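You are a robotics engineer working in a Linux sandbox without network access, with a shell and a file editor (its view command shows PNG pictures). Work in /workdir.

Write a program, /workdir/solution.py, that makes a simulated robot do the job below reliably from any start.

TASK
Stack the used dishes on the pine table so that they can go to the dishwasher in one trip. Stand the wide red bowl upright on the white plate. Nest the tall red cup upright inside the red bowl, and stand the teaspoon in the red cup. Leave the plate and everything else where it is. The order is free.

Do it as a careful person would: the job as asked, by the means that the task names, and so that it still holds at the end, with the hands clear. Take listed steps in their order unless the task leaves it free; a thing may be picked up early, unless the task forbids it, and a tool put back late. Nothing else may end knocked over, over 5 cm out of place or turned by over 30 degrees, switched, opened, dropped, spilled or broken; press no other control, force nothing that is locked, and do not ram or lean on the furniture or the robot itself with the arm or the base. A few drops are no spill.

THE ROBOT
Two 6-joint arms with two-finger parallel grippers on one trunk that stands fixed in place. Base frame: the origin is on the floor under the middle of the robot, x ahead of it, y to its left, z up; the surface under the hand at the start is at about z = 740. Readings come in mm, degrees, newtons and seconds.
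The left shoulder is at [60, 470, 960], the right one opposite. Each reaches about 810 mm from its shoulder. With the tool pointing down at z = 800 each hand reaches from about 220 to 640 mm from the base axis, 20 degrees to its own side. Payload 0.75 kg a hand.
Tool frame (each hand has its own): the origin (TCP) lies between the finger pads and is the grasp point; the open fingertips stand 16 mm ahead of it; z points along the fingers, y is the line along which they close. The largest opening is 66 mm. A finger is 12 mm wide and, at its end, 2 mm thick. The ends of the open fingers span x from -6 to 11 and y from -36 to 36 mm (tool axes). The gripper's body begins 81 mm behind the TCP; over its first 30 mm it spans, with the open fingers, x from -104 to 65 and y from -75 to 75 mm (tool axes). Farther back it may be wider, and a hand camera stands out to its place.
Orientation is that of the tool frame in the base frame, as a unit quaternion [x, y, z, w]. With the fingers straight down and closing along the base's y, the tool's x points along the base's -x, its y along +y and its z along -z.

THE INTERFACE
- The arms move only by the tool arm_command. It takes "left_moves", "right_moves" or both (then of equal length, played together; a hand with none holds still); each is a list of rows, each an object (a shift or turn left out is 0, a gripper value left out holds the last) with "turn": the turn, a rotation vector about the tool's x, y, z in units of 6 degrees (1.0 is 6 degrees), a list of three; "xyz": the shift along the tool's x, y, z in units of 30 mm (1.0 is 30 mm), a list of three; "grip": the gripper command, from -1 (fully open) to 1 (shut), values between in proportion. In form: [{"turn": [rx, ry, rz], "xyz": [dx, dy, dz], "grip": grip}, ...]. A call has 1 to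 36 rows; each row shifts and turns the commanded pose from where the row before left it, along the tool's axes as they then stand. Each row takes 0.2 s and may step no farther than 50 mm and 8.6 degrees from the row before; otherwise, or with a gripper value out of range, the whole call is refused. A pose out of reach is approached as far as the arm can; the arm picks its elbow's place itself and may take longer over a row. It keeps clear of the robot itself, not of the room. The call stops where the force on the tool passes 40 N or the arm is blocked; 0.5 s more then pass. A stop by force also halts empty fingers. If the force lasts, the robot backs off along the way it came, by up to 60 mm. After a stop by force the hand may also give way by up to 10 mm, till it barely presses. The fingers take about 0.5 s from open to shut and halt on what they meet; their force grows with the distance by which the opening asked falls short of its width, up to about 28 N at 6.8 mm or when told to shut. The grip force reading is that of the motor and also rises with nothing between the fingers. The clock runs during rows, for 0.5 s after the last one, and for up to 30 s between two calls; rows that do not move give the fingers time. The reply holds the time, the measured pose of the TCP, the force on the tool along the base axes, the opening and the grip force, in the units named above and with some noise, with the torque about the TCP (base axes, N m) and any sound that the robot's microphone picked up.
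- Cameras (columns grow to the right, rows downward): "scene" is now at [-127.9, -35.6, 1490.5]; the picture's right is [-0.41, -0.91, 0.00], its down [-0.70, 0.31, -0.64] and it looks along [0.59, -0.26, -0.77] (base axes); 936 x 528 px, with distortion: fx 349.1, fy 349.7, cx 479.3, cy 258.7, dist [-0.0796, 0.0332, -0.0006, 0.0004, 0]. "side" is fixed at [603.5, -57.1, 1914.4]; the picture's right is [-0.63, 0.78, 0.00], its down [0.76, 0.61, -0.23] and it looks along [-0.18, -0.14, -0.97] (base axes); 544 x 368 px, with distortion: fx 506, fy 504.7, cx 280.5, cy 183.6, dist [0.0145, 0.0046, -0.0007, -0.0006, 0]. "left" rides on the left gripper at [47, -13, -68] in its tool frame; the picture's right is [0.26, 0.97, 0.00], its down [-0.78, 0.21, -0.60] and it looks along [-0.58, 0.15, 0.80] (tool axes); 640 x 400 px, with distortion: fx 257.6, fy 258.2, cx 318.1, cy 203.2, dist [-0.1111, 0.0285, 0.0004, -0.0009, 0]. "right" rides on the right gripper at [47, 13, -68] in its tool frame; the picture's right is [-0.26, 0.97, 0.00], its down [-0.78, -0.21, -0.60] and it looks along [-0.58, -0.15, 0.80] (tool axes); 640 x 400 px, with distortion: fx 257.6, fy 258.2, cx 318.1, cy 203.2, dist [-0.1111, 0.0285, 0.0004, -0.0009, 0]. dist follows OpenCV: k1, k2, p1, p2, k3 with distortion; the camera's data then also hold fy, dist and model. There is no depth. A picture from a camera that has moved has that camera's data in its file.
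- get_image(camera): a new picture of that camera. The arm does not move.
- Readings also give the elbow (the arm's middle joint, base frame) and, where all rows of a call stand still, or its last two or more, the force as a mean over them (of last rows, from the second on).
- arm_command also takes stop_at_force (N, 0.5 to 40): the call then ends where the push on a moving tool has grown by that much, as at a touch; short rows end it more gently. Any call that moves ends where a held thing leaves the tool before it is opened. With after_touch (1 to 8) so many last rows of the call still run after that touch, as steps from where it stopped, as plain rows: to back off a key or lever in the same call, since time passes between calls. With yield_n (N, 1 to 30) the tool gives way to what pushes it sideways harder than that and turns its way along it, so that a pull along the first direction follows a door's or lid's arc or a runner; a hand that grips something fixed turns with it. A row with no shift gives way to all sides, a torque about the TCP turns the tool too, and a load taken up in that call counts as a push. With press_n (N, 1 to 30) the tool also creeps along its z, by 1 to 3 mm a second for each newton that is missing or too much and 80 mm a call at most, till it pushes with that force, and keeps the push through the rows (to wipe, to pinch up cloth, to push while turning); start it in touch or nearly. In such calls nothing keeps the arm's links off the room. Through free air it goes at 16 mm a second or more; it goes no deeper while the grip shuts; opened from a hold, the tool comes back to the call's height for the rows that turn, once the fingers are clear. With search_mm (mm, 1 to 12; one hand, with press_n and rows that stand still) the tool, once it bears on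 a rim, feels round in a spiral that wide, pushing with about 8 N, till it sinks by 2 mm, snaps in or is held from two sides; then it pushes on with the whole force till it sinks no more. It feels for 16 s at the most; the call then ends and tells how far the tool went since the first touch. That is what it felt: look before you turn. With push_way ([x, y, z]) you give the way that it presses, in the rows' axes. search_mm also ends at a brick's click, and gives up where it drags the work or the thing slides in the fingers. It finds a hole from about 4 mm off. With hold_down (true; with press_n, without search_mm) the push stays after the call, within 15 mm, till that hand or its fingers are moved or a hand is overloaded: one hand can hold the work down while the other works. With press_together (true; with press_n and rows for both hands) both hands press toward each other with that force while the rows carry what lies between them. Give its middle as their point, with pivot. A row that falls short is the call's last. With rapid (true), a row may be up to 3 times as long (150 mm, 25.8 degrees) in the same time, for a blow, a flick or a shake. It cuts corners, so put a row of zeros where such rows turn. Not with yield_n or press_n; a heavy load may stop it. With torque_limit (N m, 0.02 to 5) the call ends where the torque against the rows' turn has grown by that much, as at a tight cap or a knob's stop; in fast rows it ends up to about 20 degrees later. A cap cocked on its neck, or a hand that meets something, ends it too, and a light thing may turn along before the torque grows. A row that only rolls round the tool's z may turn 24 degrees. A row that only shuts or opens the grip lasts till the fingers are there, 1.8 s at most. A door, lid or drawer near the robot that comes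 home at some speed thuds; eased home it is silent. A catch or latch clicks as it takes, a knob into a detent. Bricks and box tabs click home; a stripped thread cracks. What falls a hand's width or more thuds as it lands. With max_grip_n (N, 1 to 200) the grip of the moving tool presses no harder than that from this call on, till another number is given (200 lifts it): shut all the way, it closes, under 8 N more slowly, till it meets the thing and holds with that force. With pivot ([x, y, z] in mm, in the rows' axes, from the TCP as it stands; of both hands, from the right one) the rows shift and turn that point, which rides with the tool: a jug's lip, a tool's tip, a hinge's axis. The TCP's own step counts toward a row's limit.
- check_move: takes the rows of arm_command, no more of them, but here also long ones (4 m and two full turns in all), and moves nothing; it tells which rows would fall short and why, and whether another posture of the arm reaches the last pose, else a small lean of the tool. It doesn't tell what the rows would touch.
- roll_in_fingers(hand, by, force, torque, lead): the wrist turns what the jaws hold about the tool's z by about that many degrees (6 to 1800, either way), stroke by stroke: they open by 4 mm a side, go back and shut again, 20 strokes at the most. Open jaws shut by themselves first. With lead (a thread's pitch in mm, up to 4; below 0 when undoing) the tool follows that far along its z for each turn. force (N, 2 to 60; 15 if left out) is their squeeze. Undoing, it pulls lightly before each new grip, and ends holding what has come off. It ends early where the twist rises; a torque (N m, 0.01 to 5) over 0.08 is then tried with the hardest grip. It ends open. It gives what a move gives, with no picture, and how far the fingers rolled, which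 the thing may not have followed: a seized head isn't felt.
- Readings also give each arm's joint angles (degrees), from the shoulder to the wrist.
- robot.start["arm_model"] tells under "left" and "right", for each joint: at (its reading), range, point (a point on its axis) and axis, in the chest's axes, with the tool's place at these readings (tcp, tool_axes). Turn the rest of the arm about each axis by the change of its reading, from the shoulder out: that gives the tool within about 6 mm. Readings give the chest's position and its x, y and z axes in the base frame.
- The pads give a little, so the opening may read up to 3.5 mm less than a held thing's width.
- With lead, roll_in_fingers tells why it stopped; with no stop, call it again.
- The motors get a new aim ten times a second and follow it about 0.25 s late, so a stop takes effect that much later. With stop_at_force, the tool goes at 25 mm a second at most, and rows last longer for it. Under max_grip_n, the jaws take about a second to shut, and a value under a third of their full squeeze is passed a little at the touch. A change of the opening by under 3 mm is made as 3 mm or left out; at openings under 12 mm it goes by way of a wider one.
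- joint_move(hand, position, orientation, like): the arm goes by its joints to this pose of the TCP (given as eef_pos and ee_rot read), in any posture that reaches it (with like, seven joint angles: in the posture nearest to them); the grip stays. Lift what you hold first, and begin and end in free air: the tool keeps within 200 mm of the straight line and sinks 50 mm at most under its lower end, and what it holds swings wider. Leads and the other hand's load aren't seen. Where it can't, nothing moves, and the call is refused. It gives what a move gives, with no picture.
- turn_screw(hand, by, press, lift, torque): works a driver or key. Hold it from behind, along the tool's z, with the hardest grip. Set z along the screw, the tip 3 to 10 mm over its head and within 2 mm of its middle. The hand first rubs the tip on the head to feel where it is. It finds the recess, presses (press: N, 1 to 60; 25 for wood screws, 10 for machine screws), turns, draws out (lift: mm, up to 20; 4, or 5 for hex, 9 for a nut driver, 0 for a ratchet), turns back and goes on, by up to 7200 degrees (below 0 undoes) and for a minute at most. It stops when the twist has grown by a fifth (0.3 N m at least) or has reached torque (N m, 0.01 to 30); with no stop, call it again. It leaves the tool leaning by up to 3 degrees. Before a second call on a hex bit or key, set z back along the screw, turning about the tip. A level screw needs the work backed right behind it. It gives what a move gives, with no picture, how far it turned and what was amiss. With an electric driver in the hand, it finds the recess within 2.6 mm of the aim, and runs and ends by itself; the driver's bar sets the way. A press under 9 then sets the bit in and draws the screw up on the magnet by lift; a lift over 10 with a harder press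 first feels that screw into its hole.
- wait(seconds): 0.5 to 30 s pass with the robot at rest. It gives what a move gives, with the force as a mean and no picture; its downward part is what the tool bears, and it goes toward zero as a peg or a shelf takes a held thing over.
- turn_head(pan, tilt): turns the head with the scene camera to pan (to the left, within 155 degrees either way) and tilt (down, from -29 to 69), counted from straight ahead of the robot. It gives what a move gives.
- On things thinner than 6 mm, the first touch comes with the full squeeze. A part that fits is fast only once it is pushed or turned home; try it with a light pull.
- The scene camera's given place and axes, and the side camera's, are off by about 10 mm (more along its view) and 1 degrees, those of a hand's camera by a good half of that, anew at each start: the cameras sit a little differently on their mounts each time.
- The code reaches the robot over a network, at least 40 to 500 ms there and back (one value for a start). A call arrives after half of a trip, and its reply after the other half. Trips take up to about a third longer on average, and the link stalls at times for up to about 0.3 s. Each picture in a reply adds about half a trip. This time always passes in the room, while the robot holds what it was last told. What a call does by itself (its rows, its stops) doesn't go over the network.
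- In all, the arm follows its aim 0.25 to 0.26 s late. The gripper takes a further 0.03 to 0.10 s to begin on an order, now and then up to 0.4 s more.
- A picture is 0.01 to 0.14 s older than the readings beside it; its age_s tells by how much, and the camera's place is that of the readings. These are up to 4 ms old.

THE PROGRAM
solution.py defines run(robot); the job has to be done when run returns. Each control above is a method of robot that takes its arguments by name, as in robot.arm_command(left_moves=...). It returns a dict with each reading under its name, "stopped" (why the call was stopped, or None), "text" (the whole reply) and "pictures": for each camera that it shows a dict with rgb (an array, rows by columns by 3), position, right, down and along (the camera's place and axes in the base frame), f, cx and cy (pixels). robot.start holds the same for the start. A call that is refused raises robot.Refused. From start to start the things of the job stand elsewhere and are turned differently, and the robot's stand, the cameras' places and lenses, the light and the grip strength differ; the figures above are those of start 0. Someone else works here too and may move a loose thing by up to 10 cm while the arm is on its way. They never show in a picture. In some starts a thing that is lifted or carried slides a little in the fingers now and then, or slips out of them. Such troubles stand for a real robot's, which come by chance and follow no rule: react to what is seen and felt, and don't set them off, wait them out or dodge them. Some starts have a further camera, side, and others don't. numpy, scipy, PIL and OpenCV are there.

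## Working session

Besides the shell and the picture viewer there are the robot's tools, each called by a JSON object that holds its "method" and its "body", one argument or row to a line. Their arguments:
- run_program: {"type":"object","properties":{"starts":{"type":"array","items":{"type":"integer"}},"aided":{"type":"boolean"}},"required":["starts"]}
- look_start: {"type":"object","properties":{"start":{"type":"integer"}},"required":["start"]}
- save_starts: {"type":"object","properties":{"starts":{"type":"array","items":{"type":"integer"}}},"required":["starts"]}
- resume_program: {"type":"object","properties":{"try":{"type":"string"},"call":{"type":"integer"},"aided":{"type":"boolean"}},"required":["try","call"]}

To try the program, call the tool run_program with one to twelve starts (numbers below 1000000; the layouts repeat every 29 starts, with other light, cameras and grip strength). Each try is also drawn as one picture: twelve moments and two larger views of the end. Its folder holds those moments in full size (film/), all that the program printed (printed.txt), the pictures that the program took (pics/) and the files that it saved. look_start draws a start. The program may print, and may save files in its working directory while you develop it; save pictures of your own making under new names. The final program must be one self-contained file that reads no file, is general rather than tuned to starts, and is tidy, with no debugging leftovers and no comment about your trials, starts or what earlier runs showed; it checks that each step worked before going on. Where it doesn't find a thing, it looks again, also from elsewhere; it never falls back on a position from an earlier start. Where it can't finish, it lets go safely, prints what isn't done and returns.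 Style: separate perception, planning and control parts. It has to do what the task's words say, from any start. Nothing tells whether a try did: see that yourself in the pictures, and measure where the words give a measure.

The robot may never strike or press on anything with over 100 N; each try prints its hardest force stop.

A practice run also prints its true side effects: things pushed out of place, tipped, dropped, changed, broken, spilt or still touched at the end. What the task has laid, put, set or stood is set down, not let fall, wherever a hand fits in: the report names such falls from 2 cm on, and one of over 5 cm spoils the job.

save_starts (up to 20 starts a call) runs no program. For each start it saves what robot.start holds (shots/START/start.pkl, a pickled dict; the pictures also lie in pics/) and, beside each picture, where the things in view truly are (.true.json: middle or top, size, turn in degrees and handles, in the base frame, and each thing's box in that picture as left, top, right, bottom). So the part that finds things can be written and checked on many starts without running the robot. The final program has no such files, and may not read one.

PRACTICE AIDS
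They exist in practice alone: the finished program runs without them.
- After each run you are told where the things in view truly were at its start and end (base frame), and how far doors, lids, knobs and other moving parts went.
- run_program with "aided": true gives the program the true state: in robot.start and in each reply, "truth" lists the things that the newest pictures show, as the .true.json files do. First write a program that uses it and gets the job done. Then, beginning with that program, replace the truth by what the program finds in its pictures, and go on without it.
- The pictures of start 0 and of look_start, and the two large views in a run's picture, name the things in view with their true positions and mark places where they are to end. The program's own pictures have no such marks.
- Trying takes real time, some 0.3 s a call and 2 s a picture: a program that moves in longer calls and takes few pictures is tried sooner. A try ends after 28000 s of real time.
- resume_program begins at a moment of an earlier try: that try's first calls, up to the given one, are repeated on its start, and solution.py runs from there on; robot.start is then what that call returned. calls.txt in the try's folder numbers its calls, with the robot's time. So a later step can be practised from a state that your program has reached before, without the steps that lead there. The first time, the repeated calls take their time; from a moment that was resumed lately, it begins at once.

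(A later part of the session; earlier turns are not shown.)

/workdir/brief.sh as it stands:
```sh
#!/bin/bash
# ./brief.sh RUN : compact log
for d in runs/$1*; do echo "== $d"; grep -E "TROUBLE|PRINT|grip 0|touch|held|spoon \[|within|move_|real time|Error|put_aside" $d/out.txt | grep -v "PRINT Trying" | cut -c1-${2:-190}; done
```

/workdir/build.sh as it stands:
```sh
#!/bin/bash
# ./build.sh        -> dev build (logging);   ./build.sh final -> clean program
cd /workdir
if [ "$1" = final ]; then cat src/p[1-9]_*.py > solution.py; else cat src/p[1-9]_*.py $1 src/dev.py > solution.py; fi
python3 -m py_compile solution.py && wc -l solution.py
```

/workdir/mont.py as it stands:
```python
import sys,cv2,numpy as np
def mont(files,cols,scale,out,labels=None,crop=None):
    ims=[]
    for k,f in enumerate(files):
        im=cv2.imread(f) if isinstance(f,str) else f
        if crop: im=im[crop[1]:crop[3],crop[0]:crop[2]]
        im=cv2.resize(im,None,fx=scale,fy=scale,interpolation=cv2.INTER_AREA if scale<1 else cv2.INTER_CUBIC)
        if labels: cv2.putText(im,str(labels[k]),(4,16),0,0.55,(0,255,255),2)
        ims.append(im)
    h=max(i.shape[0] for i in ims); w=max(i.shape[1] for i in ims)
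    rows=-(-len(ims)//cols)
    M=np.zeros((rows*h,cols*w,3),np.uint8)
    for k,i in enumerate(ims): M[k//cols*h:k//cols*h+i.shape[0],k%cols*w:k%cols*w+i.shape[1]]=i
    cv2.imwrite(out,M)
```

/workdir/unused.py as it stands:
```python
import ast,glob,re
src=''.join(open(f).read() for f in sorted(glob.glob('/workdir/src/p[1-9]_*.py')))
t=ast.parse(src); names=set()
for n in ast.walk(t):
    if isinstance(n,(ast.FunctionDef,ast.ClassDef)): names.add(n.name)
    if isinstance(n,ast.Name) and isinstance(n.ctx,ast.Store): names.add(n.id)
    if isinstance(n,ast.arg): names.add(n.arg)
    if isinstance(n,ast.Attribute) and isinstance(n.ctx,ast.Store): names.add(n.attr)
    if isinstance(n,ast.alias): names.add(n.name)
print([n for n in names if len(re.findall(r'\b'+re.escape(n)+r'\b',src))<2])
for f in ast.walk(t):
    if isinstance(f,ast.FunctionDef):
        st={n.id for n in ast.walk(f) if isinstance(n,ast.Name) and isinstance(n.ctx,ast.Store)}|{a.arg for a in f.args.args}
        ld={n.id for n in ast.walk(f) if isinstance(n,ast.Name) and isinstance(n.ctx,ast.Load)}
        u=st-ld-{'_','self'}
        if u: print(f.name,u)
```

{"method": "run_program", "body": {
  "starts": [190,191,192,193,194,195,196,197,198,199,200,201],
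  "aided": true
}}

```text
start 190: the program ran to its end; ended at 243 s after 206 calls; force stops 0; side effects: none; picture: runs/051_start190/film.png
truly, at the start (base frame, mm): red bowl middle [566.0, 231.0, 785.0], turned -179.0 degrees; side plate middle [390.0, 18.0, 750.0], turned -92.0 degrees; red cup middle [587.0, -166.0, 813.0], turned 78.0 degrees; teaspoon middle [424.0, 257.0, 747.0], turned -79.0 degrees
truly, at the end (base frame, mm): red bowl middle [394.0, 17.0, 791.0], turned -178.0 degrees; side plate middle [390.0, 18.0, 750.0], turned -92.0 degrees; red cup middle [394.0, 16.0, 839.0], turned 75.0 degrees; teaspoon middle [387.0, 10.0, 838.0], turned 55.0 degrees
Trying again: the bowl has moved
Done: the bowl is on the plate, the cup in the bowl and the spoon in the cup.

start 191: the program ran to its end; ended at 256 s after 182 calls; force stops 0; side effects: none; picture: runs/051_start191/film.png
truly, at the start (base frame, mm): red bowl middle [548.0, 65.0, 785.0], turned -91.0 degrees; side plate middle [324.0, -196.0, 750.0], turned -99.0 degrees; red cup middle [611.0, -190.0, 813.0], turned 166.0 degrees; teaspoon middle [312.0, 53.0, 747.0], turned -135.0 degrees
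truly, at the end (base frame, mm): red bowl middle [326.0, -199.0, 791.0], turned -91.0 degrees; side plate middle [324.0, -196.0, 750.0], turned -99.0 degrees; red cup middle [325.0, -200.0, 840.0], turned 162.0 degrees; teaspoon middle [335.0, -210.0, 839.0], turned 142.0 degrees
Done: the bowl is on the plate, the cup in the bowl and the spoon in the cup.

start 192: the program ran to its end; ended at 231 s after 173 calls; force stops 0; side effects: none; picture: runs/051_start192/film.png
truly, at the start (base frame, mm): red bowl middle [580.0, -147.0, 785.0], turned 132.0 degrees; side plate middle [321.0, -305.0, 750.0], turned 94.0 degrees; red cup middle [501.0, -423.0, 813.0], turned -155.0 degrees; teaspoon middle [363.0, 46.0, 747.0], turned 42.0 degrees
truly, at the end (base frame, mm): red bowl middle [321.0, -307.0, 791.0], turned 80.0 degrees; side plate middle [321.0, -305.0, 750.0], turned 94.0 degrees; red cup middle [319.0, -305.0, 839.0], turned -152.0 degrees; teaspoon middle [318.0, -293.0, 839.0], turned -58.0 degrees
Done: the bowl is on the plate, the cup in the bowl and the spoon in the cup.

start 193: the program ran to its end; ended at 248 s after 184 calls; force stops 0; side effects: none; picture: runs/051_start193/film.png
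truly, at the start (base frame, mm): red bowl middle [582.0, 22.0, 785.0], turned -4.0 degrees; side plate middle [326.0, -108.0, 750.0], turned -103.0 degrees; red cup middle [509.0, -256.0, 813.0], turned 84.0 degrees; teaspoon middle [305.0, 106.0, 747.0], turned 33.0 degrees
truly, at the end (base frame, mm): red bowl middle [329.0, -111.0, 791.0], turned -6.0 degrees; side plate middle [326.0, -108.0, 750.0], turned -103.0 degrees; red cup middle [329.0, -112.0, 840.0], turned 85.0 degrees; teaspoon middle [335.0, -123.0, 839.0], turned 135.0 degrees
Done: the bowl is on the plate, the cup in the bowl and the spoon in the cup.

start 194: the program ran to its end; ended at 233 s after 192 calls; force stops 0; side effects: none; picture: runs/051_start194/film.png
truly, at the start (base frame, mm): red bowl middle [571.0, 42.0, 785.0], turned -9.0 degrees; side plate middle [370.0, 48.0, 750.0], turned -180.0 degrees; red cup middle [497.0, -130.0, 813.0], turned -37.0 degrees; teaspoon middle [294.0, 286.0, 747.0], turned 110.0 degrees
truly, at the end (base frame, mm): red bowl middle [375.0, 44.0, 791.0], turned -15.0 degrees; side plate middle [370.0, 48.0, 750.0], turned -180.0 degrees; red cup middle [374.0, 43.0, 840.0], turned -39.0 degrees; teaspoon middle [379.0, 47.0, 838.0], turned -135.0 degrees
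Trying again: the spoon does not lie as it seemed to
Done: the bowl is on the plate, the cup in the bowl and the spoon in the cup.

start 195: the program ran to its end; ended at 267 s after 181 calls; force stops 0; side effects: none; picture: runs/051_start195/film.png
truly, at the start (base frame, mm): red bowl middle [511.0, 194.0, 785.0], turned 97.0 degrees; side plate middle [308.0, -82.0, 750.0], turned 92.0 degrees; red cup middle [530.0, -212.0, 813.0], turned -180.0 degrees; teaspoon middle [372.0, 199.0, 747.0], turned 109.0 degrees
truly, at the end (base frame, mm): red bowl middle [312.0, -84.0, 791.0], turned 103.0 degrees; side plate middle [308.0, -82.0, 750.0], turned 92.0 degrees; red cup middle [312.0, -84.0, 840.0], turned 178.0 degrees; teaspoon middle [315.0, -100.0, 839.0], turned 85.0 degrees
Done: the bowl is on the plate, the cup in the bowl and the spoon in the cup.

start 196: the program ran to its end; ended at 243 s after 195 calls; force stops 0; side effects: none; picture: runs/051_start196/film.png
truly, at the start (base frame, mm): red bowl middle [618.0, -104.0, 785.0], turned -46.0 degrees; side plate middle [333.0, -64.0, 750.0], turned -99.0 degrees; red cup middle [611.0, -294.0, 813.0], turned -34.0 degrees; teaspoon middle [337.0, 155.0, 747.0], turned 123.0 degrees
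truly, at the end (base frame, mm): red bowl middle [333.0, -62.0, 791.0], turned -86.0 degrees; side plate middle [333.0, -64.0, 750.0], turned -99.0 degrees; red cup middle [333.0, -62.0, 840.0], turned -34.0 degrees; teaspoon middle [321.0, -74.0, 839.0], turned 51.0 degrees
Trying again: the bowl is not in sight
Done: the bowl is on the plate, the cup in the bowl and the spoon in the cup.

start 197: the program ran to its end; ended at 289 s after 179 calls; force stops 0; side effects: none; picture: runs/051_start197/film.png
truly, at the start (base frame, mm): red bowl middle [682.0, 143.0, 785.0], turned 12.0 degrees; side plate middle [328.0, 15.0, 750.0], turned -80.0 degrees; red cup middle [526.0, -266.0, 813.0], turned 61.0 degrees; teaspoon middle [385.0, 245.0, 747.0], turned -103.0 degrees
truly, at the end (base frame, mm): red bowl middle [329.0, 10.0, 791.0], turned -4.0 degrees; side plate middle [328.0, 15.0, 750.0], turned -80.0 degrees; red cup middle [329.0, 9.0, 840.0], turned 52.0 degrees; teaspoon middle [341.0, 5.0, 837.0], turned 149.0 degrees
Done: the bowl is on the plate, the cup in the bowl and the spoon in the cup.

start 198: the program ran to its end; ended at 230 s after 187 calls; force stops 0; side effects: none; picture: runs/051_start198/film.png
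truly, at the start (base frame, mm): red bowl middle [573.0, -15.0, 785.0], turned -145.0 degrees; side plate middle [330.0, -209.0, 750.0], turned 14.0 degrees; red cup middle [531.0, -254.0, 813.0], turned -170.0 degrees; teaspoon middle [349.0, 47.0, 747.0], turned -88.0 degrees
truly, at the end (base frame, mm): red bowl middle [332.0, -206.0, 791.0], turned 161.0 degrees; side plate middle [330.0, -209.0, 750.0], turned 14.0 degrees; red cup middle [332.0, -206.0, 839.0], turned -172.0 degrees; teaspoon middle [335.0, -220.0, 839.0], turned 133.0 degrees
Trying again: the bowl has moved
Done: the bowl is on the plate, the cup in the bowl and the spoon in the cup.

start 199: the program ran to its end; ended at 301 s after 187 calls; force stops 0; side effects: none; picture: runs/051_start199/film.png
truly, at the start (base frame, mm): red bowl middle [539.0, 102.0, 785.0], turned -172.0 degrees; side plate middle [312.0, -131.0, 750.0], turned -91.0 degrees; red cup middle [491.0, -141.0, 813.0], turned -30.0 degrees; teaspoon middle [322.0, 79.0, 747.0], turned 89.0 degrees
truly, at the end (base frame, mm): red bowl middle [315.0, -136.0, 791.0], turned -175.0 degrees; side plate middle [312.0, -131.0, 750.0], turned -91.0 degrees; red cup middle [314.0, -137.0, 840.0], turned -25.0 degrees; teaspoon middle [319.0, -127.0, 839.0], turned -94.0 degrees
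Trying again: the spoon does not lie as it seemed to
Done: the bowl is on the plate, the cup in the bowl and the spoon in the cup.

start 200: the program ran to its end; ended at 388 s after 204 calls; force stops 0; side effects: none; picture: runs/051_start200/film.png
truly, at the start (base frame, mm): red bowl middle [694.0, -168.0, 785.0], turned -7.0 degrees; side plate middle [429.0, -20.0, 750.0], turned -145.0 degrees; red cup middle [558.0, -289.0, 813.0], turned -6.0 degrees; teaspoon middle [670.0, 214.0, 747.0], turned 95.0 degrees
truly, at the end (base frame, mm): red bowl middle [433.0, -18.0, 791.0], turned -1.0 degrees; side plate middle [429.0, -20.0, 750.0], turned -145.0 degrees; red cup middle [433.0, -19.0, 840.0], turned -6.0 degrees; teaspoon middle [447.0, -22.0, 839.0], turned 155.0 degrees
Trying again: the spoon does not lie as it seemed to
Done: the bowl is on the plate, the cup in the bowl and the spoon in the cup.

start 201: the program ran to its end; ended at 234 s after 172 calls; force stops 0; side effects: none; picture: runs/051_start201/film.png
truly, at the start (base frame, mm): red bowl middle [593.0, -115.0, 785.0], turned -1.0 degrees; side plate middle [309.0, -184.0, 750.0], turned -90.0 degrees; red cup middle [442.0, -392.0, 813.0], turned 66.0 degrees; teaspoon middle [353.0, 57.0, 747.0], turned 59.0 degrees
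truly, at the end (base frame, mm): red bowl middle [310.0, -184.0, 791.0], turned 41.0 degrees; side plate middle [309.0, -184.0, 750.0], turned -90.0 degrees; red cup middle [311.0, -183.0, 840.0], turned 65.0 degrees; teaspoon middle [324.0, -186.0, 839.0], turned 176.0 degrees
Done: the bowl is on the plate, the cup in the bowl and the spoon in the cup.
```

```bash
cd /workdir && for s in 194 199 200; do ./brief.sh 051_start$s 150 | grep -B3 -A1 -E "TROUBLE"; echo; done; grep -B12 -A6 TROUBLE runs/051_start196/out.txt | grep -v pace | cut -c1-260
```

```text
[ 132.7]    spoon ['s45', 'l46', 'r47'] 1.23 [294.  285.2 747. ] yaw 110 z 742 err[-0.  -0.8  0. ] T(110.0, 0, [740.0, 754.0])
[ 132.7] move_spoon
[ 140.3]    spoon ['l48'] 0.00 [310.7 311.7 747. ] yaw 121 z 742 err[-34.3  62.7   0. ] T(107.0, 18, [736.0, 759.0])
[ 140.3] TROUBLE the spoon does not lie as it seemed to
[ 143.2]    spoon ['s49', 'l50', 'r51'] 1.18 [347.7 246.9 747. ] yaw 106 z 742 err[ 0.7 -0.1  0. ] T(107.0, 18, [736.0, 759.0])

[ 155.6]    spoon ['s45', 'l46', 'r47'] 0.78 [321.8  77.2 747. ] yaw 88 z 742 err[-0.2 -1.8  0. ] T(89.0, 0, [740.0, 754.0])
[ 155.6] move_spoon
[ 168.0]    spoon ['l48'] 0.00 [328.   77.5 747. ] yaw 96 z 742 err[54.  18.5  0. ] T(93.0, 13, [737.0, 758.0])
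[ 168.0] TROUBLE the spoon does not lie as it seemed to
[ 172.3]    spoon ['s49', 'l50', 'r51'] 0.96 [273.5  58.2 747. ] yaw 93 z 742 err[-0.5 -0.8  0. ] T(93.0, 13, [737.0, 758.0])

[ 214.9]    spoon ['s45', 'l46', 'r47', 'l52'] 1.03 [671.7 209.5 747. ] yaw 94 z 742 err[ 1.7 -4.5  0. ] T(95.0, 0, [740.0, 754.0])
[ 214.9] move_spoon
[ 222.9]    spoon ['l53'] 0.00 [671.7 209.5 747. ] yaw 94 z 742 err[47.7 35.5  0. ] T(99.0, 5, [739.0, 755.0])
[ 222.9] TROUBLE the spoon does not lie as it seemed to
[ 227.9]    spoon ['s54', 'l55', 'r56'] 0.55 [398.7 -40.6 758.6] yaw 74 z 754 err[-225.3 -214.6   11.6] T(99.0, 5, [739.0, 755.0])

[  29.0] move_dish bowl
[  29.0] watch
[  33.1] take_dish bowl
[  36.4]    fit ['s10', 'r11'] -  | plate [329.3 -66.4 740.1] t0.0 79/79 err[-3.7 -2.4  0.1] T0 | bowl [ 613.8 -110.8  740. ] t0.0 51/178 err[-24.2  47.2  -0.5] T0 | cup [ 607.2 -298.3  740. ] t0.0 72/73 err[-3.8 -4.2 -0. ] T0
[  36.4]    fit ['s10', 'r11'] -  | plate [330.1 -66.3 740.1] t0.0 77/77 err[-2.9 -2.3  0.1] T0 | cup [ 608.3 -298.2  740. ] t0.0 72/73 err[-2.7 -4.2 -0. ] T0 | bowl [ 644.9 -127.2  740. ] t0.0 20/120 err[ 6.9 30.8 -0.5] T0
[  36.4]    fit ['s10', 'r11'] -  | plate [329.7 -66.6 740.2] t0.1 78/78 err[-3.3 -2.6  0.2] T0 | cup [ 607.9 -298.9  740. ] t0.0 72/73 err[-3.1 -4.9 -0. ] T0 | bowl [662.8 -76.  760.6] t70.0 52/123 err[16.4 41.1 -9.2] T0
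[  36.4]    fit ['s10', 'r11'] -  | plate [329.  -66.7 740.2] t0.1 79/79 err[-4.  -2.7  0.2] T0 | cup [ 607.  -298.7  740. ] t0.0 72/73 err[-4.  -4.7 -0. ] T0 | bowl [ 612.7 -117.3  761.4] t64.7 29/107 err[10.8 23.  -4.5] T0
[  36.4]    fit ['s10', 'r11'] -  | plate [331.2 -65.9 740.2] t0.1 78/78 err[-1.9 -1.9  0.2] T0 | cup [ 609.6 -298.3  740. ] t0.0 73/74 err[-1.4 -4.2 -0. ] T0 | bowl [ 659.9 -127.4  716.1] t21.1 34/167 err[ 31.   43.7 -27.3] T0
[  36.4]    fit ['s10', 'r11'] -  | plate [329.3 -66.6 740.1] t0.1 79/79 err[-3.7 -2.6  0.1] T0 | cup [ 607.4 -298.4  740. ] t0.0 72/73 err[-3.5 -4.4 -0. ] T0 | bowl [ 619.5 -131.9  776.4] t81.6 30/149 err[24.5 35.5 -2.1] T0
[  36.4]    fit ['s10', 'r11'] -  | plate [329.5 -66.3 740.1] t0.1 79/79 err[-3.5 -2.3  0.1] T0 | cup [ 607.6 -298.   740. ] t0.0 72/73 err[-3.4 -4.  -0. ] T0 | bowl [ 614.2 -110.6  740. ] t0.0 52/177 err[-23.8  47.5  -0.5] T0
[  36.4] TROUBLE the bowl is not in sight
[  36.4] PRINT Trying again: the bowl is not in sight
[  36.4] withdraw
[  44.1] next_step
[  44.1] survey
```

```bash
cd /workdir && ./brief.sh 051_start200 160 | grep -v held; grep -E "within|spoon_stands|locate" runs/051_start200/out.txt
```

```text
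== runs/051_start200
[  38.5]    spoon ['s7', 'l8', 'r9'] 0.60 [505.4 -90.3 758.1] yaw 36 z 746 err[-164.6 -304.3   11.1] T(95.0, 0, [740.0, 754.0])
[  38.5] move_dish bowl
[  61.1]    right grip 0 -> 2.3 31.1 [ 647.  -180.   815.6] F [-6.7, -3.6, 4.3]
[  85.5]    touch [383.3 -37.2 820.3] [-1.4, 1.7, 10.6] tips 803.9
[ 107.8]    spoon ['s26', 'l27', 'r28'] 0.55 [399.7 -40.6 758.6] yaw 73 z 754 err[-270.3 -254.6   11.6] T(95.0, 0, [740.0, 754.0])
[ 107.8] move_dish cup
[ 130.5]    right grip 0 -> 5.0 31.5 [ 525.4 -296.   865.4] F [2.4, 0.1, 6.2]
[ 181.1]    spoon ['s45', 'l46', 'r47'] 0.53 [399.  -39.6 758.6] yaw 73 z 754 err[-271.  -253.6   11.6] T(95.0, 0, [740.0, 754.0])
[ 195.0]    within ['r49'] 0.0 off axis 6
[ 205.8]    within ['l51'] 0.0 off axis 11
[ 214.9]    spoon ['s45', 'l46', 'r47', 'l52'] 1.03 [671.7 209.5 747. ] yaw 94 z 742 err[ 1.7 -4.5  0. ] T(95.0, 0, [740.0, 754.0])
[ 214.9] move_spoon
[ 222.9]    spoon ['l53'] 0.00 [671.7 209.5 747. ] yaw 94 z 742 err[47.7 35.5  0. ] T(99.0, 5, [739.0, 755.0])
[ 222.9] TROUBLE the spoon does not lie as it seemed to
[ 227.9]    spoon ['s54', 'l55', 'r56'] 0.55 [398.7 -40.6 758.6] yaw 74 z 754 err[-225.3 -214.6   11.6] T(99.0, 5, [739.0, 755.0])
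[ 241.8]    within ['r58'] 0.0 off axis 7
[ 252.6]    within ['l60'] 0.0 off axis 11
[ 261.8]    spoon ['s54', 'l55', 'r56', 'l61'] 1.02 [627.  168.9 747. ] yaw 97 z 742 err[ 3.  -5.1  0. ] T(99.0, 5, [739.0, 755.0])
[ 261.8] move_spoon
[ 269.9]    spoon ['l62'] 0.62 [630.  170.4 747. ] yaw 98 z 742 err[ 6.  -3.6  0. ] T(99.0, 5, [739.0, 755.0])
[ 276.4]    spoon ['l63'] 0.76 [630.  172.4 747. ] yaw 98 z 742 err[ 6.  -1.6  0. ] T(99.0, 5, [739.0, 755.0])
[ 282.2]    touch [629.1 165.3 762.1] [-11.1, 4.6, 8.6] tips 741.9
[ 285.3]    left grip 0 -> 5.0 30.9 [630.6 165.3 762.8] F [9.7, -4.6, 3.9]
[ 315.0]    right grip 0 -> 1.7 30.9 [ 379.7 -231.7  892.7] F [0.0, -1.2, 4.6]
[ 373.4]    spoon ['s76', 'l77', 'r78'] 0.54 [398.  -39.9 758.6] yaw 72 z 754 err[-49.  -17.9 -80.4] T(155.0, 81, [768.0, 910.0])
[ 387.3]    within ['r80'] 0.27 off axis 5
[ 387.3] PRINT Done: the bowl is on the plate, the cup in the bowl and the spoon in the cup.
[ 387.3] real time 1134 pictures 81
[ 181.1] locate_spoon
[ 181.1] spoon_stands
[ 195.0]    within ['r49'] 0.0 off axis 6
[ 205.8]    within ['l51'] 0.0 off axis 11
[ 227.9] locate_spoon
[ 227.9] spoon_stands
[ 241.8]    within ['r58'] 0.0 off axis 7
[ 252.6]    within ['l60'] 0.0 off axis 11
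[ 373.4] locate_spoon
[ 373.4] spoon_stands
[ 387.3]    within ['r80'] 0.27 off axis 5
```

```bash
cd /workdir && cp -r src src_bak_051 && ./build.sh final && cp solution.py final_052.py && awk 'length>120' solution.py; python3 unused.py; grep -nE "truth|open\(|pickle|start [0-9]|debug|TODO|trial run|earlier run" solution.py; diff final_046.py solution.py; python3 -m pyflakes solution.py 2>&1 | head -5
```

```text
2239 solution.py
['run', 'numpy']
956a957,965
> def confirm_spoon(views, pose, plate, reach):
>     """As refine_spoon, but with no likeness if the spoon rather lies the other way round or farther along."""
>     found, score = refine_spoon(views, pose, plate, reach)
>     slid = found @ shift(np.outer(np.r_[-100:-15:4, 16:101:4], X))
>     slid = slid[np.argmax(sum(lying_likeness(view, slid, plate, 2.0) for view in views))]
>     rivals = refine_spoon(views, turned_round(pose), plate, reach)[1], 0.9 * refine_spoon(views, slid, plate, 3)[1]
>     return found, score if score > max(rivals) else 0.0
> 
> 
2129,2131c2138,2139
<         views = self.look([plan.side])
<         pose, score = refine_spoon(views, self.scene.spoon, plate, 21)
<         if score < max(SPOON_SEEN, refine_spoon(views, turned_round(self.scene.spoon), plate, 21)[1]):
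---
>         pose, score = confirm_spoon(self.look([plan.side]), self.scene.spoon, plate, 21)
>         if score < SPOON_SEEN:
2137,2138c2145,2146
<         pose, score = refine_spoon(self.look([plan.side]), pose, plate, 3)
<         if score < SPOON_SEEN / 2:
---
>         pose, closer_score = confirm_spoon(self.look([plan.side]), pose, plate, 3)
>         if closer_score < 0.6 * score:
2185c2193
<         if not (taker.pinches() and taker.opening < EDGEWISE):
---
>         if not (taker.pinches() and taker.opening < 2 * EDGEWISE):  # while both hold it, it may sit askew
python3.13: No module named pyflakes
```

{"method": "run_program", "body": {
  "starts": [2000,2001,2002,2003,2004,2005,2006,2007,2008,2009,2010,2011]
}}

```text
start 2000: the program ran to its end; ended at 264 s after 185 calls; force stops 0; side effects: none; picture: runs/052_start2000/film.png
truly, at the start (base frame, mm): red bowl middle [617.0, 172.0, 785.0], turned -137.0 degrees; side plate middle [312.0, 38.0, 750.0], turned 88.0 degrees; red cup middle [541.0, -93.0, 813.0], turned -37.0 degrees; teaspoon middle [272.0, 359.0, 747.0], turned -88.0 degrees
truly, at the end (base frame, mm): red bowl middle [314.0, 34.0, 791.0], turned 179.0 degrees; side plate middle [312.0, 38.0, 750.0], turned 88.0 degrees; red cup middle [315.0, 34.0, 840.0], turned -37.0 degrees; teaspoon middle [309.0, 32.0, 838.0], turned 41.0 degrees
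Done: the bowl is on the plate, the cup in the bowl and the spoon in the cup.

start 2001: the program ran to its end; ended at 220 s after 179 calls; force stops 0; side effects: none; picture: runs/052_start2001/film.png
truly, at the start (base frame, mm): red bowl middle [544.0, -100.0, 785.0], turned -105.0 degrees; side plate middle [333.0, -312.0, 750.0], turned -75.0 degrees; red cup middle [590.0, -322.0, 813.0], turned -136.0 degrees; teaspoon middle [269.0, -46.0, 747.0], turned -169.0 degrees; sponge middle [655.0, 310.0, 756.0]
truly, at the end (base frame, mm): red bowl middle [333.0, -309.0, 791.0], turned -74.0 degrees; side plate middle [333.0, -312.0, 750.0], turned -75.0 degrees; red cup middle [333.0, -310.0, 840.0], turned -150.0 degrees; teaspoon middle [348.0, -313.0, 839.0], turned -147.0 degrees
Done: the bowl is on the plate, the cup in the bowl and the spoon in the cup.

start 2002: the program ran to its end; ended at 307 s after 234 calls; force stops 0; side effects: none; picture: runs/052_start2002/film.png
truly, at the start (base frame, mm): red bowl middle [632.0, 217.0, 785.0], turned -43.0 degrees; side plate middle [328.0, 75.0, 750.0], turned 107.0 degrees; red cup middle [478.0, -157.0, 813.0], turned -155.0 degrees; teaspoon middle [297.0, 295.0, 747.0], turned 36.0 degrees
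truly, at the end (base frame, mm): red bowl middle [331.0, 75.0, 791.0], turned -86.0 degrees; side plate middle [328.0, 75.0, 750.0], turned 107.0 degrees; red cup middle [331.0, 75.0, 840.0], turned -154.0 degrees; teaspoon middle [344.0, 69.0, 839.0], turned 144.0 degrees
Done: the bowl is on the plate, the cup in the bowl and the spoon in the cup.

start 2003: the program ran to its end; ended at 242 s after 179 calls; force stops 0; side effects: none; picture: runs/052_start2003/film.png
truly, at the start (base frame, mm): red bowl middle [587.0, -100.0, 785.0], turned -85.0 degrees; side plate middle [320.0, -115.0, 750.0], turned -180.0 degrees; red cup middle [499.0, -239.0, 813.0], turned 36.0 degrees; teaspoon middle [277.0, 72.0, 747.0], turned 88.0 degrees
truly, at the end (base frame, mm): red bowl middle [321.0, -110.0, 791.0], turned -148.0 degrees; side plate middle [320.0, -115.0, 750.0], turned -180.0 degrees; red cup middle [319.0, -112.0, 840.0], turned 46.0 degrees; teaspoon middle [313.0, -121.0, 837.0], turned 12.0 degrees
Done: the bowl is on the plate, the cup in the bowl and the spoon in the cup.

start 2004: the program ran to its end; ended at 283 s after 177 calls; force stops 0; side effects: none; picture: runs/052_start2004/film.png
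truly, at the start (base frame, mm): red bowl middle [587.0, 52.0, 785.0], turned 122.0 degrees; side plate middle [287.0, 4.0, 750.0], turned -162.0 degrees; red cup middle [497.0, -200.0, 813.0], turned 109.0 degrees; teaspoon middle [319.0, 227.0, 747.0], turned -10.0 degrees
truly, at the end (base frame, mm): red bowl middle [291.0, 1.0, 791.0], turned 78.0 degrees; side plate middle [287.0, 4.0, 750.0], turned -162.0 degrees; red cup middle [290.0, 2.0, 840.0], turned 106.0 degrees; teaspoon middle [285.0, 18.0, 839.0], turned -58.0 degrees
Done: the bowl is on the plate, the cup in the bowl and the spoon in the cup.

start 2005: the program ran to its end; ended at 220 s after 184 calls; force stops 0; side effects: none; picture: runs/052_start2005/film.png
truly, at the start (base frame, mm): red bowl middle [489.0, 107.0, 785.0], turned 139.0 degrees; side plate middle [331.0, -159.0, 750.0], turned 99.0 degrees; red cup middle [629.0, -206.0, 813.0], turned 81.0 degrees; teaspoon middle [325.0, 164.0, 747.0], turned 133.0 degrees
truly, at the end (base frame, mm): red bowl middle [332.0, -164.0, 791.0], turned 139.0 degrees; side plate middle [331.0, -159.0, 750.0], turned 99.0 degrees; red cup middle [332.0, -163.0, 840.0], turned 85.0 degrees; teaspoon middle [338.0, -156.0, 838.0], turned -114.0 degrees
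Trying again: the bowl has moved
Done: the bowl is on the plate, the cup in the bowl and the spoon in the cup.

start 2006: the program ran to its end; ended at 269 s after 182 calls; force stops 0; side effects: none; picture: runs/052_start2006/film.png
truly, at the start (base frame, mm): red bowl middle [531.0, -80.0, 785.0], turned 25.0 degrees; side plate middle [317.0, -145.0, 750.0], turned -86.0 degrees; red cup middle [481.0, -330.0, 813.0], turned -36.0 degrees; teaspoon middle [484.0, 187.0, 747.0], turned 12.0 degrees
truly, at the end (base frame, mm): red bowl middle [319.0, -142.0, 791.0], turned 0.0 degrees; side plate middle [317.0, -145.0, 750.0], turned -86.0 degrees; red cup middle [318.0, -143.0, 840.0], turned -45.0 degrees; teaspoon middle [310.0, -154.0, 838.0], turned 26.0 degrees
Trying again: the bowl has moved
Done: the bowl is on the plate, the cup in the bowl and the spoon in the cup.

start 2007: the program ran to its end; ended at 241 s after 184 calls; force stops 0; side effects: none; picture: runs/052_start2007/film.png
truly, at the start (base frame, mm): red bowl middle [540.0, 51.0, 785.0], turned -143.0 degrees; side plate middle [288.0, -202.0, 750.0], turned 105.0 degrees; red cup middle [485.0, -192.0, 813.0], turned -59.0 degrees; teaspoon middle [276.0, 181.0, 747.0], turned -159.0 degrees
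truly, at the end (base frame, mm): red bowl middle [291.0, -206.0, 791.0], turned -140.0 degrees; side plate middle [288.0, -202.0, 750.0], turned 105.0 degrees; red cup middle [291.0, -207.0, 840.0], turned -60.0 degrees; teaspoon middle [291.0, -222.0, 839.0], turned 88.0 degrees
Done: the bowl is on the plate, the cup in the bowl and the spoon in the cup.

start 2008: the program ran to its end; ended at 232 s after 173 calls; force stops 0; side effects: none; picture: runs/052_start2008/film.png
truly, at the start (base frame, mm): red bowl middle [589.0, -18.0, 785.0], turned -56.0 degrees; side plate middle [330.0, -145.0, 750.0], turned 85.0 degrees; red cup middle [524.0, -364.0, 813.0], turned -60.0 degrees; teaspoon middle [320.0, 210.0, 747.0], turned -62.0 degrees
truly, at the end (base frame, mm): red bowl middle [331.0, -147.0, 791.0], turned -12.0 degrees; side plate middle [330.0, -145.0, 750.0], turned 85.0 degrees; red cup middle [331.0, -147.0, 840.0], turned -61.0 degrees; teaspoon middle [327.0, -161.0, 839.0], turned 49.0 degrees
Done: the bowl is on the plate, the cup in the bowl and the spoon in the cup.

start 2009: the program ran to its end; ended at 232 s after 174 calls; force stops 0; side effects: none; picture: runs/052_start2009/film.png
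truly, at the start (base frame, mm): red bowl middle [613.0, 156.0, 785.0], turned -160.0 degrees; side plate middle [361.0, -16.0, 750.0], turned -95.0 degrees; red cup middle [592.0, -277.0, 813.0], turned 63.0 degrees; teaspoon middle [349.0, 278.0, 747.0], turned 18.0 degrees
truly, at the end (base frame, mm): red bowl middle [360.0, -18.0, 791.0], turned -172.0 degrees; side plate middle [361.0, -16.0, 750.0], turned -95.0 degrees; red cup middle [361.0, -18.0, 840.0], turned 62.0 degrees; teaspoon middle [367.0, -10.0, 840.0], turned 165.0 degrees
Done: the bowl is on the plate, the cup in the bowl and the spoon in the cup.

start 2010: the program ran to its end; ended at 240 s after 174 calls; force stops 0; side effects: none; picture: runs/052_start2010/film.png
truly, at the start (base frame, mm): red bowl middle [572.0, -128.0, 785.0], turned 157.0 degrees; side plate middle [323.0, -171.0, 750.0], turned -37.0 degrees; red cup middle [341.0, -381.0, 813.0], turned -107.0 degrees; teaspoon middle [310.0, 73.0, 747.0], turned -143.0 degrees
truly, at the end (base frame, mm): red bowl middle [324.0, -170.0, 791.0], turned -149.0 degrees; side plate middle [323.0, -171.0, 750.0], turned -37.0 degrees; red cup middle [324.0, -170.0, 840.0], turned -111.0 degrees; teaspoon middle [321.0, -184.0, 839.0], turned 66.0 degrees
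Done: the bowl is on the plate, the cup in the bowl and the spoon in the cup.

start 2011: the program ran to its end; ended at 255 s after 177 calls; force stops 0; side effects: none; picture: runs/052_start2011/film.png
truly, at the start (base frame, mm): red bowl middle [586.0, -80.0, 785.0], turned -161.0 degrees; side plate middle [292.0, -60.0, 750.0], turned 121.0 degrees; red cup middle [476.0, -337.0, 813.0], turned -40.0 degrees; teaspoon middle [376.0, 142.0, 747.0], turned -9.0 degrees
truly, at the end (base frame, mm): red bowl middle [292.0, -60.0, 791.0], turned -108.0 degrees; side plate middle [292.0, -60.0, 750.0], turned 121.0 degrees; red cup middle [292.0, -59.0, 840.0], turned -36.0 degrees; teaspoon middle [298.0, -49.0, 837.0], turned -129.0 degrees
Done: the bowl is on the plate, the cup in the bowl and the spoon in the cup.
```

{"method": "run_program", "body": {
  "starts": [2012,2013,2014,2015,2016,2017,2018,2019,2020]
}}

```text
start 2012: the program ran to its end; ended at 4 s after 24 calls; force stops 0; side effects: none; picture: runs/053_start2012/film.png
truly, at the start (base frame, mm): red bowl middle [593.0, 54.0, 785.0], turned -41.0 degrees; side plate middle [287.0, 3.0, 750.0], turned -133.0 degrees; red cup middle [498.0, -161.0, 813.0], turned 52.0 degrees; teaspoon middle [377.0, 226.0, 747.0], turned -179.0 degrees
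truly, at the end (base frame, mm): red bowl middle [593.0, 54.0, 785.0], turned -41.0 degrees; side plate middle [287.0, 3.0, 750.0], turned -133.0 degrees; red cup middle [498.0, -161.0, 813.0], turned 52.0 degrees; teaspoon middle [377.0, 226.0, 747.0], turned -179.0 degrees
Trying again: -1.003030303030303 is not a number from -1 to 1
Trying again: -1.003030303030303 is not a number from -1 to 1
Trying again: -1.003030303030303 is not a number from -1 to 1
Trying again: -1.003030303030303 is not a number from -1 to 1
Trying again: -1.003030303030303 is not a number from -1 to 1
Trying again: -1.003030303030303 is not a number from -1 to 1
Trying again: -1.003030303030303 is not a number from -1 to 1
Trying again: -1.003030303030303 is not a number from -1 to 1
Trying again: -1.003030303030303 is not a number from -1 to 1
Trying again: -1.003030303030303 is not a number from -1 to 1
Trying again: -1.003030303030303 is not a number from -1 to 1
Trying again: -1.003030303030303 is not a number from -1 to 1
Trying again: -1.003030303030303 is not a number from -1 to 1
Trying again: -1.003030303030303 is not a number from -1 to 1
Trying again: -1.003030303030303 is not a number from -1 to 1
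Trying again: -1.003030303030303 is not a number from -1 to 1
Trying again: -1.003030303030303 is not a number from -1 to 1
Trying again: -1.003030303030303 is not a number from -1 to 1
Trying again: -1.003030303030303 is not a number from -1 to 1
Trying again: -1.003030303030303 is not a number from -1 to 1
Could not withdraw: -1.003030303030303 is not a number from -1 to 1
Could not withdraw: -1.003030303030303 is not a number from -1 to 1
Could not withdraw: -1.003030303030303 is not a number from -1 to 1
Could not withdraw: -1.003030303030303 is not a number from -1 to 1
Not done: standing the bowl on the plate; nesting the cup upright in the bowl; standing the spoon in the cup.

start 2013: the program ran to its end; ended at 227 s after 167 calls; force stops 0; side effects: none; picture: runs/053_start2013/film.png
truly, at the start (base frame, mm): red bowl middle [650.0, -112.0, 785.0], turned 95.0 degrees; side plate middle [324.0, -283.0, 750.0], turned -180.0 degrees; red cup middle [570.0, -362.0, 813.0], turned -178.0 degrees; teaspoon middle [484.0, 59.0, 747.0], turned 106.0 degrees
truly, at the end (base frame, mm): red bowl middle [319.0, -282.0, 791.0], turned 136.0 degrees; side plate middle [324.0, -283.0, 750.0], turned -180.0 degrees; red cup middle [321.0, -282.0, 840.0], turned 176.0 degrees; teaspoon middle [335.0, -283.0, 839.0], turned 163.0 degrees
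Done: the bowl is on the plate, the cup in the bowl and the spoon in the cup.

start 2014: the program ran to its end; ended at 248 s after 210 calls; force stops 0; side effects: none; picture: runs/053_start2014/film.png
truly, at the start (base frame, mm): red bowl middle [663.0, -194.0, 785.0], turned -97.0 degrees; side plate middle [473.0, 6.0, 750.0], turned 85.0 degrees; red cup middle [354.0, -186.0, 813.0], turned -115.0 degrees; teaspoon middle [588.0, 218.0, 747.0], turned -54.0 degrees
truly, at the end (base frame, mm): red bowl middle [479.0, 9.0, 791.0], turned -110.0 degrees; side plate middle [473.0, 6.0, 750.0], turned 85.0 degrees; red cup middle [479.0, 9.0, 840.0], turned -129.0 degrees; teaspoon middle [488.0, 0.0, 839.0], turned 100.0 degrees
Trying again: the bowl is not in sight
Done: the bowl is on the plate, the cup in the bowl and the spoon in the cup.

start 2015: the program ran to its end; ended at 240 s after 186 calls; force stops 0; side effects: none; picture: runs/053_start2015/film.png
truly, at the start (base frame, mm): red bowl middle [651.0, 154.0, 785.0], turned 88.0 degrees; side plate middle [321.0, 52.0, 750.0], turned 170.0 degrees; red cup middle [577.0, -198.0, 813.0], turned 86.0 degrees; teaspoon middle [391.0, 343.0, 747.0], turned -81.0 degrees
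truly, at the end (base frame, mm): red bowl middle [327.0, 54.0, 791.0], turned 51.0 degrees; side plate middle [321.0, 52.0, 750.0], turned 170.0 degrees; red cup middle [326.0, 52.0, 840.0], turned 91.0 degrees; teaspoon middle [334.0, 41.0, 839.0], turned 117.0 degrees
Done: the bowl is on the plate, the cup in the bowl and the spoon in the cup.

start 2016: the program ran to its end; ended at 395 s after 251 calls; force stops 0; side effects: none; picture: runs/053_start2016/film.png
truly, at the start (base frame, mm): red bowl middle [620.0, -105.0, 785.0], turned 158.0 degrees; side plate middle [335.0, -316.0, 750.0], turned -176.0 degrees; red cup middle [652.0, -294.0, 813.0], turned 133.0 degrees; teaspoon middle [477.0, 43.0, 747.0], turned 148.0 degrees
truly, at the end (base frame, mm): red bowl middle [338.0, -316.0, 791.0], turned -143.0 degrees; side plate middle [335.0, -316.0, 750.0], turned -176.0 degrees; red cup middle [338.0, -316.0, 840.0], turned 163.0 degrees; teaspoon middle [319.0, -314.0, 839.0], turned -27.0 degrees
Trying again: the right arm stopped: stopped in row 7 (right hand): the held thing left the tool; the commanded pose is now the measured one
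Done: the bowl is on the plate, the cup in the bowl and the spoon in the cup.

start 2017: the program ran to its end; ended at 246 s after 188 calls; force stops 0; side effects: none; picture: runs/053_start2017/film.png
truly, at the start (base frame, mm): red bowl middle [566.0, 231.0, 785.0], turned -179.0 degrees; side plate middle [390.0, 18.0, 750.0], turned -92.0 degrees; red cup middle [587.0, -166.0, 813.0], turned 78.0 degrees; teaspoon middle [424.0, 257.0, 747.0], turned -79.0 degrees
truly, at the end (base frame, mm): red bowl middle [392.0, 14.0, 791.0], turned 167.0 degrees; side plate middle [390.0, 18.0, 750.0], turned -92.0 degrees; red cup middle [392.0, 15.0, 839.0], turned 91.0 degrees; teaspoon middle [383.0, 12.0, 838.0], turned 51.0 degrees
Done: the bowl is on the plate, the cup in the bowl and the spoon in the cup.

start 2018: the program ran to its end; ended at 282 s after 233 calls; force stops 0; side effects: none; picture: runs/053_start2018/film.png
truly, at the start (base frame, mm): red bowl middle [548.0, 65.0, 785.0], turned -91.0 degrees; side plate middle [324.0, -196.0, 750.0], turned -99.0 degrees; red cup middle [611.0, -190.0, 813.0], turned 166.0 degrees; teaspoon middle [312.0, 53.0, 747.0], turned -135.0 degrees
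truly, at the end (base frame, mm): red bowl middle [325.0, -198.0, 791.0], turned -76.0 degrees; side plate middle [324.0, -196.0, 750.0], turned -99.0 degrees; red cup middle [325.0, -198.0, 840.0], turned 168.0 degrees; teaspoon middle [340.0, -198.0, 839.0], turned 178.0 degrees
Trying again: out of the left arm's reach
Trying again: out of the left arm's reach
Trying again: out of the left arm's reach
Trying again: out of the left arm's reach
Done: the bowl is on the plate, the cup in the bowl and the spoon in the cup.

start 2019: the program ran to its end; ended at 241 s after 191 calls; force stops 0; side effects: none; picture: runs/053_start2019/film.png
truly, at the start (base frame, mm): red bowl middle [580.0, -147.0, 785.0], turned 132.0 degrees; side plate middle [321.0, -305.0, 750.0], turned 94.0 degrees; red cup middle [501.0, -423.0, 813.0], turned -155.0 degrees; teaspoon middle [363.0, 46.0, 747.0], turned 42.0 degrees
truly, at the end (base frame, mm): red bowl middle [320.0, -306.0, 791.0], turned -163.0 degrees; side plate middle [321.0, -305.0, 750.0], turned 94.0 degrees; red cup middle [319.0, -305.0, 840.0], turned -148.0 degrees; teaspoon middle [305.0, -316.0, 839.0], turned 20.0 degrees
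Trying again: the bowl has moved
Done: the bowl is on the plate, the cup in the bowl and the spoon in the cup.

start 2020: the program ran to its end; ended at 295 s after 188 calls; force stops 0; side effects: none; picture: runs/053_start2020/film.png
truly, at the start (base frame, mm): red bowl middle [582.0, 22.0, 785.0], turned -4.0 degrees; side plate middle [326.0, -108.0, 750.0], turned -103.0 degrees; red cup middle [509.0, -256.0, 813.0], turned 84.0 degrees; teaspoon middle [305.0, 106.0, 747.0], turned 33.0 degrees
truly, at the end (base frame, mm): red bowl middle [330.0, -101.0, 791.0], turned 37.0 degrees; side plate middle [326.0, -108.0, 750.0], turned -103.0 degrees; red cup middle [329.0, -102.0, 840.0], turned 82.0 degrees; teaspoon middle [321.0, -114.0, 838.0], turned 43.0 degrees
Trying again: the bowl has moved
Done: the bowl is on the plate, the cup in the bowl and the spoon in the cup.
```

{"method": "run_program", "body": {
  "starts": [2021,2022,2023,2024,2025,2026,2027,2028]
}}

```text
start 2021: the program ran to its end; ended at 220 s after 186 calls; force stops 0; side effects: none; picture: runs/054_start2021/film.png
truly, at the start (base frame, mm): red bowl middle [571.0, 42.0, 785.0], turned -9.0 degrees; side plate middle [370.0, 48.0, 750.0], turned -180.0 degrees; red cup middle [497.0, -130.0, 813.0], turned -37.0 degrees; teaspoon middle [294.0, 286.0, 747.0], turned 110.0 degrees
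truly, at the end (base frame, mm): red bowl middle [374.0, 47.0, 791.0], turned -9.0 degrees; side plate middle [370.0, 48.0, 750.0], turned -180.0 degrees; red cup middle [375.0, 47.0, 840.0], turned -34.0 degrees; teaspoon middle [389.0, 47.0, 838.0], turned 157.0 degrees
Done: the bowl is on the plate, the cup in the bowl and the spoon in the cup.

start 2022: the program ran to its end; ended at 230 s after 197 calls; force stops 0; side effects: none; picture: runs/054_start2022/film.png
truly, at the start (base frame, mm): red bowl middle [511.0, 194.0, 785.0], turned 97.0 degrees; side plate middle [308.0, -82.0, 750.0], turned 92.0 degrees; red cup middle [530.0, -212.0, 813.0], turned -180.0 degrees; teaspoon middle [372.0, 199.0, 747.0], turned 109.0 degrees
truly, at the end (base frame, mm): red bowl middle [312.0, -85.0, 791.0], turned 101.0 degrees; side plate middle [308.0, -82.0, 750.0], turned 92.0 degrees; red cup middle [313.0, -85.0, 840.0], turned -179.0 degrees; teaspoon middle [319.0, -100.0, 839.0], turned 88.0 degrees
Trying again: the bowl has moved
Done: the bowl is on the plate, the cup in the bowl and the spoon in the cup.

start 2023: the program ran to its end; ended at 238 s after 179 calls; force stops 0; side effects: none; picture: runs/054_start2023/film.png
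truly, at the start (base frame, mm): red bowl middle [618.0, -104.0, 785.0], turned -46.0 degrees; side plate middle [333.0, -64.0, 750.0], turned -99.0 degrees; red cup middle [611.0, -294.0, 813.0], turned -34.0 degrees; teaspoon middle [337.0, 155.0, 747.0], turned 123.0 degrees
truly, at the end (base frame, mm): red bowl middle [334.0, -66.0, 791.0], turned -110.0 degrees; side plate middle [333.0, -64.0, 750.0], turned -99.0 degrees; red cup middle [334.0, -66.0, 840.0], turned -31.0 degrees; teaspoon middle [338.0, -67.0, 840.0], turned -109.0 degrees
Done: the bowl is on the plate, the cup in the bowl and the spoon in the cup.

start 2024: the program ran to its end; ended at 263 s after 218 calls; force stops 0; side effects: none; picture: runs/054_start2024/film.png
truly, at the start (base frame, mm): red bowl middle [682.0, 143.0, 785.0], turned 12.0 degrees; side plate middle [328.0, 15.0, 750.0], turned -80.0 degrees; red cup middle [526.0, -266.0, 813.0], turned 61.0 degrees; teaspoon middle [385.0, 245.0, 747.0], turned -103.0 degrees
truly, at the end (base frame, mm): red bowl middle [329.0, 14.0, 791.0], turned -8.0 degrees; side plate middle [328.0, 15.0, 750.0], turned -80.0 degrees; red cup middle [329.0, 14.0, 840.0], turned 61.0 degrees; teaspoon middle [317.0, 23.0, 839.0], turned 9.0 degrees
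Done: the bowl is on the plate, the cup in the bowl and the spoon in the cup.

start 2025: the program ran to its end; ended at 278 s after 177 calls; force stops 0; side effects: none; picture: runs/054_start2025/film.png
truly, at the start (base frame, mm): red bowl middle [573.0, -15.0, 785.0], turned -145.0 degrees; side plate middle [330.0, -209.0, 750.0], turned 14.0 degrees; red cup middle [531.0, -254.0, 813.0], turned -170.0 degrees; teaspoon middle [349.0, 47.0, 747.0], turned -88.0 degrees
truly, at the end (base frame, mm): red bowl middle [330.0, -208.0, 791.0], turned -99.0 degrees; side plate middle [330.0, -209.0, 750.0], turned 14.0 degrees; red cup middle [330.0, -207.0, 840.0], turned -173.0 degrees; teaspoon middle [346.0, -209.0, 838.0], turned -148.0 degrees
Done: the bowl is on the plate, the cup in the bowl and the spoon in the cup.

start 2026: the program ran to its end; ended at 228 s after 173 calls; force stops 0; side effects: none; picture: runs/054_start2026/film.png
truly, at the start (base frame, mm): red bowl middle [539.0, 102.0, 785.0], turned -172.0 degrees; side plate middle [312.0, -131.0, 750.0], turned -91.0 degrees; red cup middle [491.0, -141.0, 813.0], turned -30.0 degrees; teaspoon middle [322.0, 79.0, 747.0], turned 89.0 degrees
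truly, at the end (base frame, mm): red bowl middle [314.0, -136.0, 791.0], turned -175.0 degrees; side plate middle [312.0, -131.0, 750.0], turned -91.0 degrees; red cup middle [314.0, -135.0, 840.0], turned -28.0 degrees; teaspoon middle [305.0, -144.0, 838.0], turned 5.0 degrees
Done: the bowl is on the plate, the cup in the bowl and the spoon in the cup.

start 2027: the program ran to its end; ended at 401 s after 285 calls; force stops 0; side effects: none; picture: runs/054_start2027/film.png
truly, at the start (base frame, mm): red bowl middle [694.0, -168.0, 785.0], turned -7.0 degrees; side plate middle [429.0, -20.0, 750.0], turned -145.0 degrees; red cup middle [558.0, -289.0, 813.0], turned -6.0 degrees; teaspoon middle [670.0, 214.0, 747.0], turned 95.0 degrees
truly, at the end (base frame, mm): red bowl middle [440.0, -21.0, 791.0], turned -18.0 degrees; side plate middle [429.0, -20.0, 750.0], turned -145.0 degrees; red cup middle [441.0, -21.0, 840.0], turned 10.0 degrees; teaspoon middle [455.0, -20.0, 839.0], turned -159.0 degrees
Trying again: the bowl has moved
Trying again: the left arm stopped: stopped in row 5 (left hand): the held thing left the tool; the commanded pose is now the measured one
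Done: the bowl is on the plate, the cup in the bowl and the spoon in the cup.

start 2028: the program ran to its end; ended at 258 s after 165 calls; force stops 0; side effects: none; picture: runs/054_start2028/film.png
truly, at the start (base frame, mm): red bowl middle [593.0, -115.0, 785.0], turned -1.0 degrees; side plate middle [309.0, -184.0, 750.0], turned -90.0 degrees; red cup middle [442.0, -392.0, 813.0], turned 66.0 degrees; teaspoon middle [353.0, 57.0, 747.0], turned 59.0 degrees
truly, at the end (base frame, mm): red bowl middle [309.0, -184.0, 791.0], turned 42.0 degrees; side plate middle [309.0, -184.0, 750.0], turned -90.0 degrees; red cup middle [309.0, -183.0, 840.0], turned 70.0 degrees; teaspoon middle [293.0, -174.0, 839.0], turned -26.0 degrees
Done: the bowl is on the plate, the cup in the bowl and the spoon in the cup.
```

```bash
cd /workdir && head -4 runs/053_start2012/calls.txt; ls runs/053_start2012/film; echo; grep -E "get_image|joint_move" runs/053_start2018/calls.txt | awk '{printf "%s@%s%s ", $1, $2, substr($4,1,1)}'; echo; python3 - <<'EOF'
import cv2,glob
from mont import mont
f=['runs/053_start2012/pics/000_scene.png']+sorted(glob.glob('runs/053_start2018/film/*.png'))[1:12]
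ims=[cv2.resize(cv2.imread(x),(624,352)) for x in f]
mont(ims,3,1,'v/a.png',[x.split('start')[1] for x in f])
EOF
```

```text
00_0s.png
01_0s.png
02_0s.png
03_0s.png
04_0s.png
05_0s.png
06_4s.png
07_4s.png
08_4s.png
09_4s.png
10_4s.png
11_4s.png

13@16.3g 14@16.8g 16@21.2g 18@24.6g 20@27.6g 22@31.4g 24@34.1g 26@38.5g 27@38.7g 28@38.9g 31@49.7g 32@49.9g 39@56.8g 40@57.0g 45@61.3g 46@61.5g 47@61.7g 54@68.5g 55@68.7g 56@68.9g 60@73.6g 61@73.8g 62@74.0g 70@86.2j 73@89.9g 74@90.2g 75@90.4g 78@98.2g 79@98.4g 86@105.3g 87@105.5g 92@110.0g 93@110.2g 94@110.4g 96@114.8g 97@115.1g 98@115.3g 105@121.3g 106@121.5g 107@121.8g 109@124.4g 110@124.6g 111@124.8g 117@135.2j 120@138.8g 121@139.0g 122@139.2g 125@147.1g 126@147.3g 130@151.8g 131@152.0g 138@157.9g 139@158.2g 140@158.3g 142@163.0g 143@163.2g 144@163.4g 149@169.5g 150@169.7g 151@169.9g 157@174.7g 158@174.9g 159@175.1g 169@191.2g 170@191.4g 171@191.6g 173@200.1g 177@203.7g 187@223.4g 188@223.7g 189@223.9g 204@239.2g 205@239.4g 206@239.6g 208@244.3j 210@250.3g 211@250.5g 212@250.7g 227@274.1g 228@274.3g 229@274.5g 231@278.6g 232@278.8g head: cannot open 'runs/053_start2012/calls.txt' for reading: No such file or directory
```

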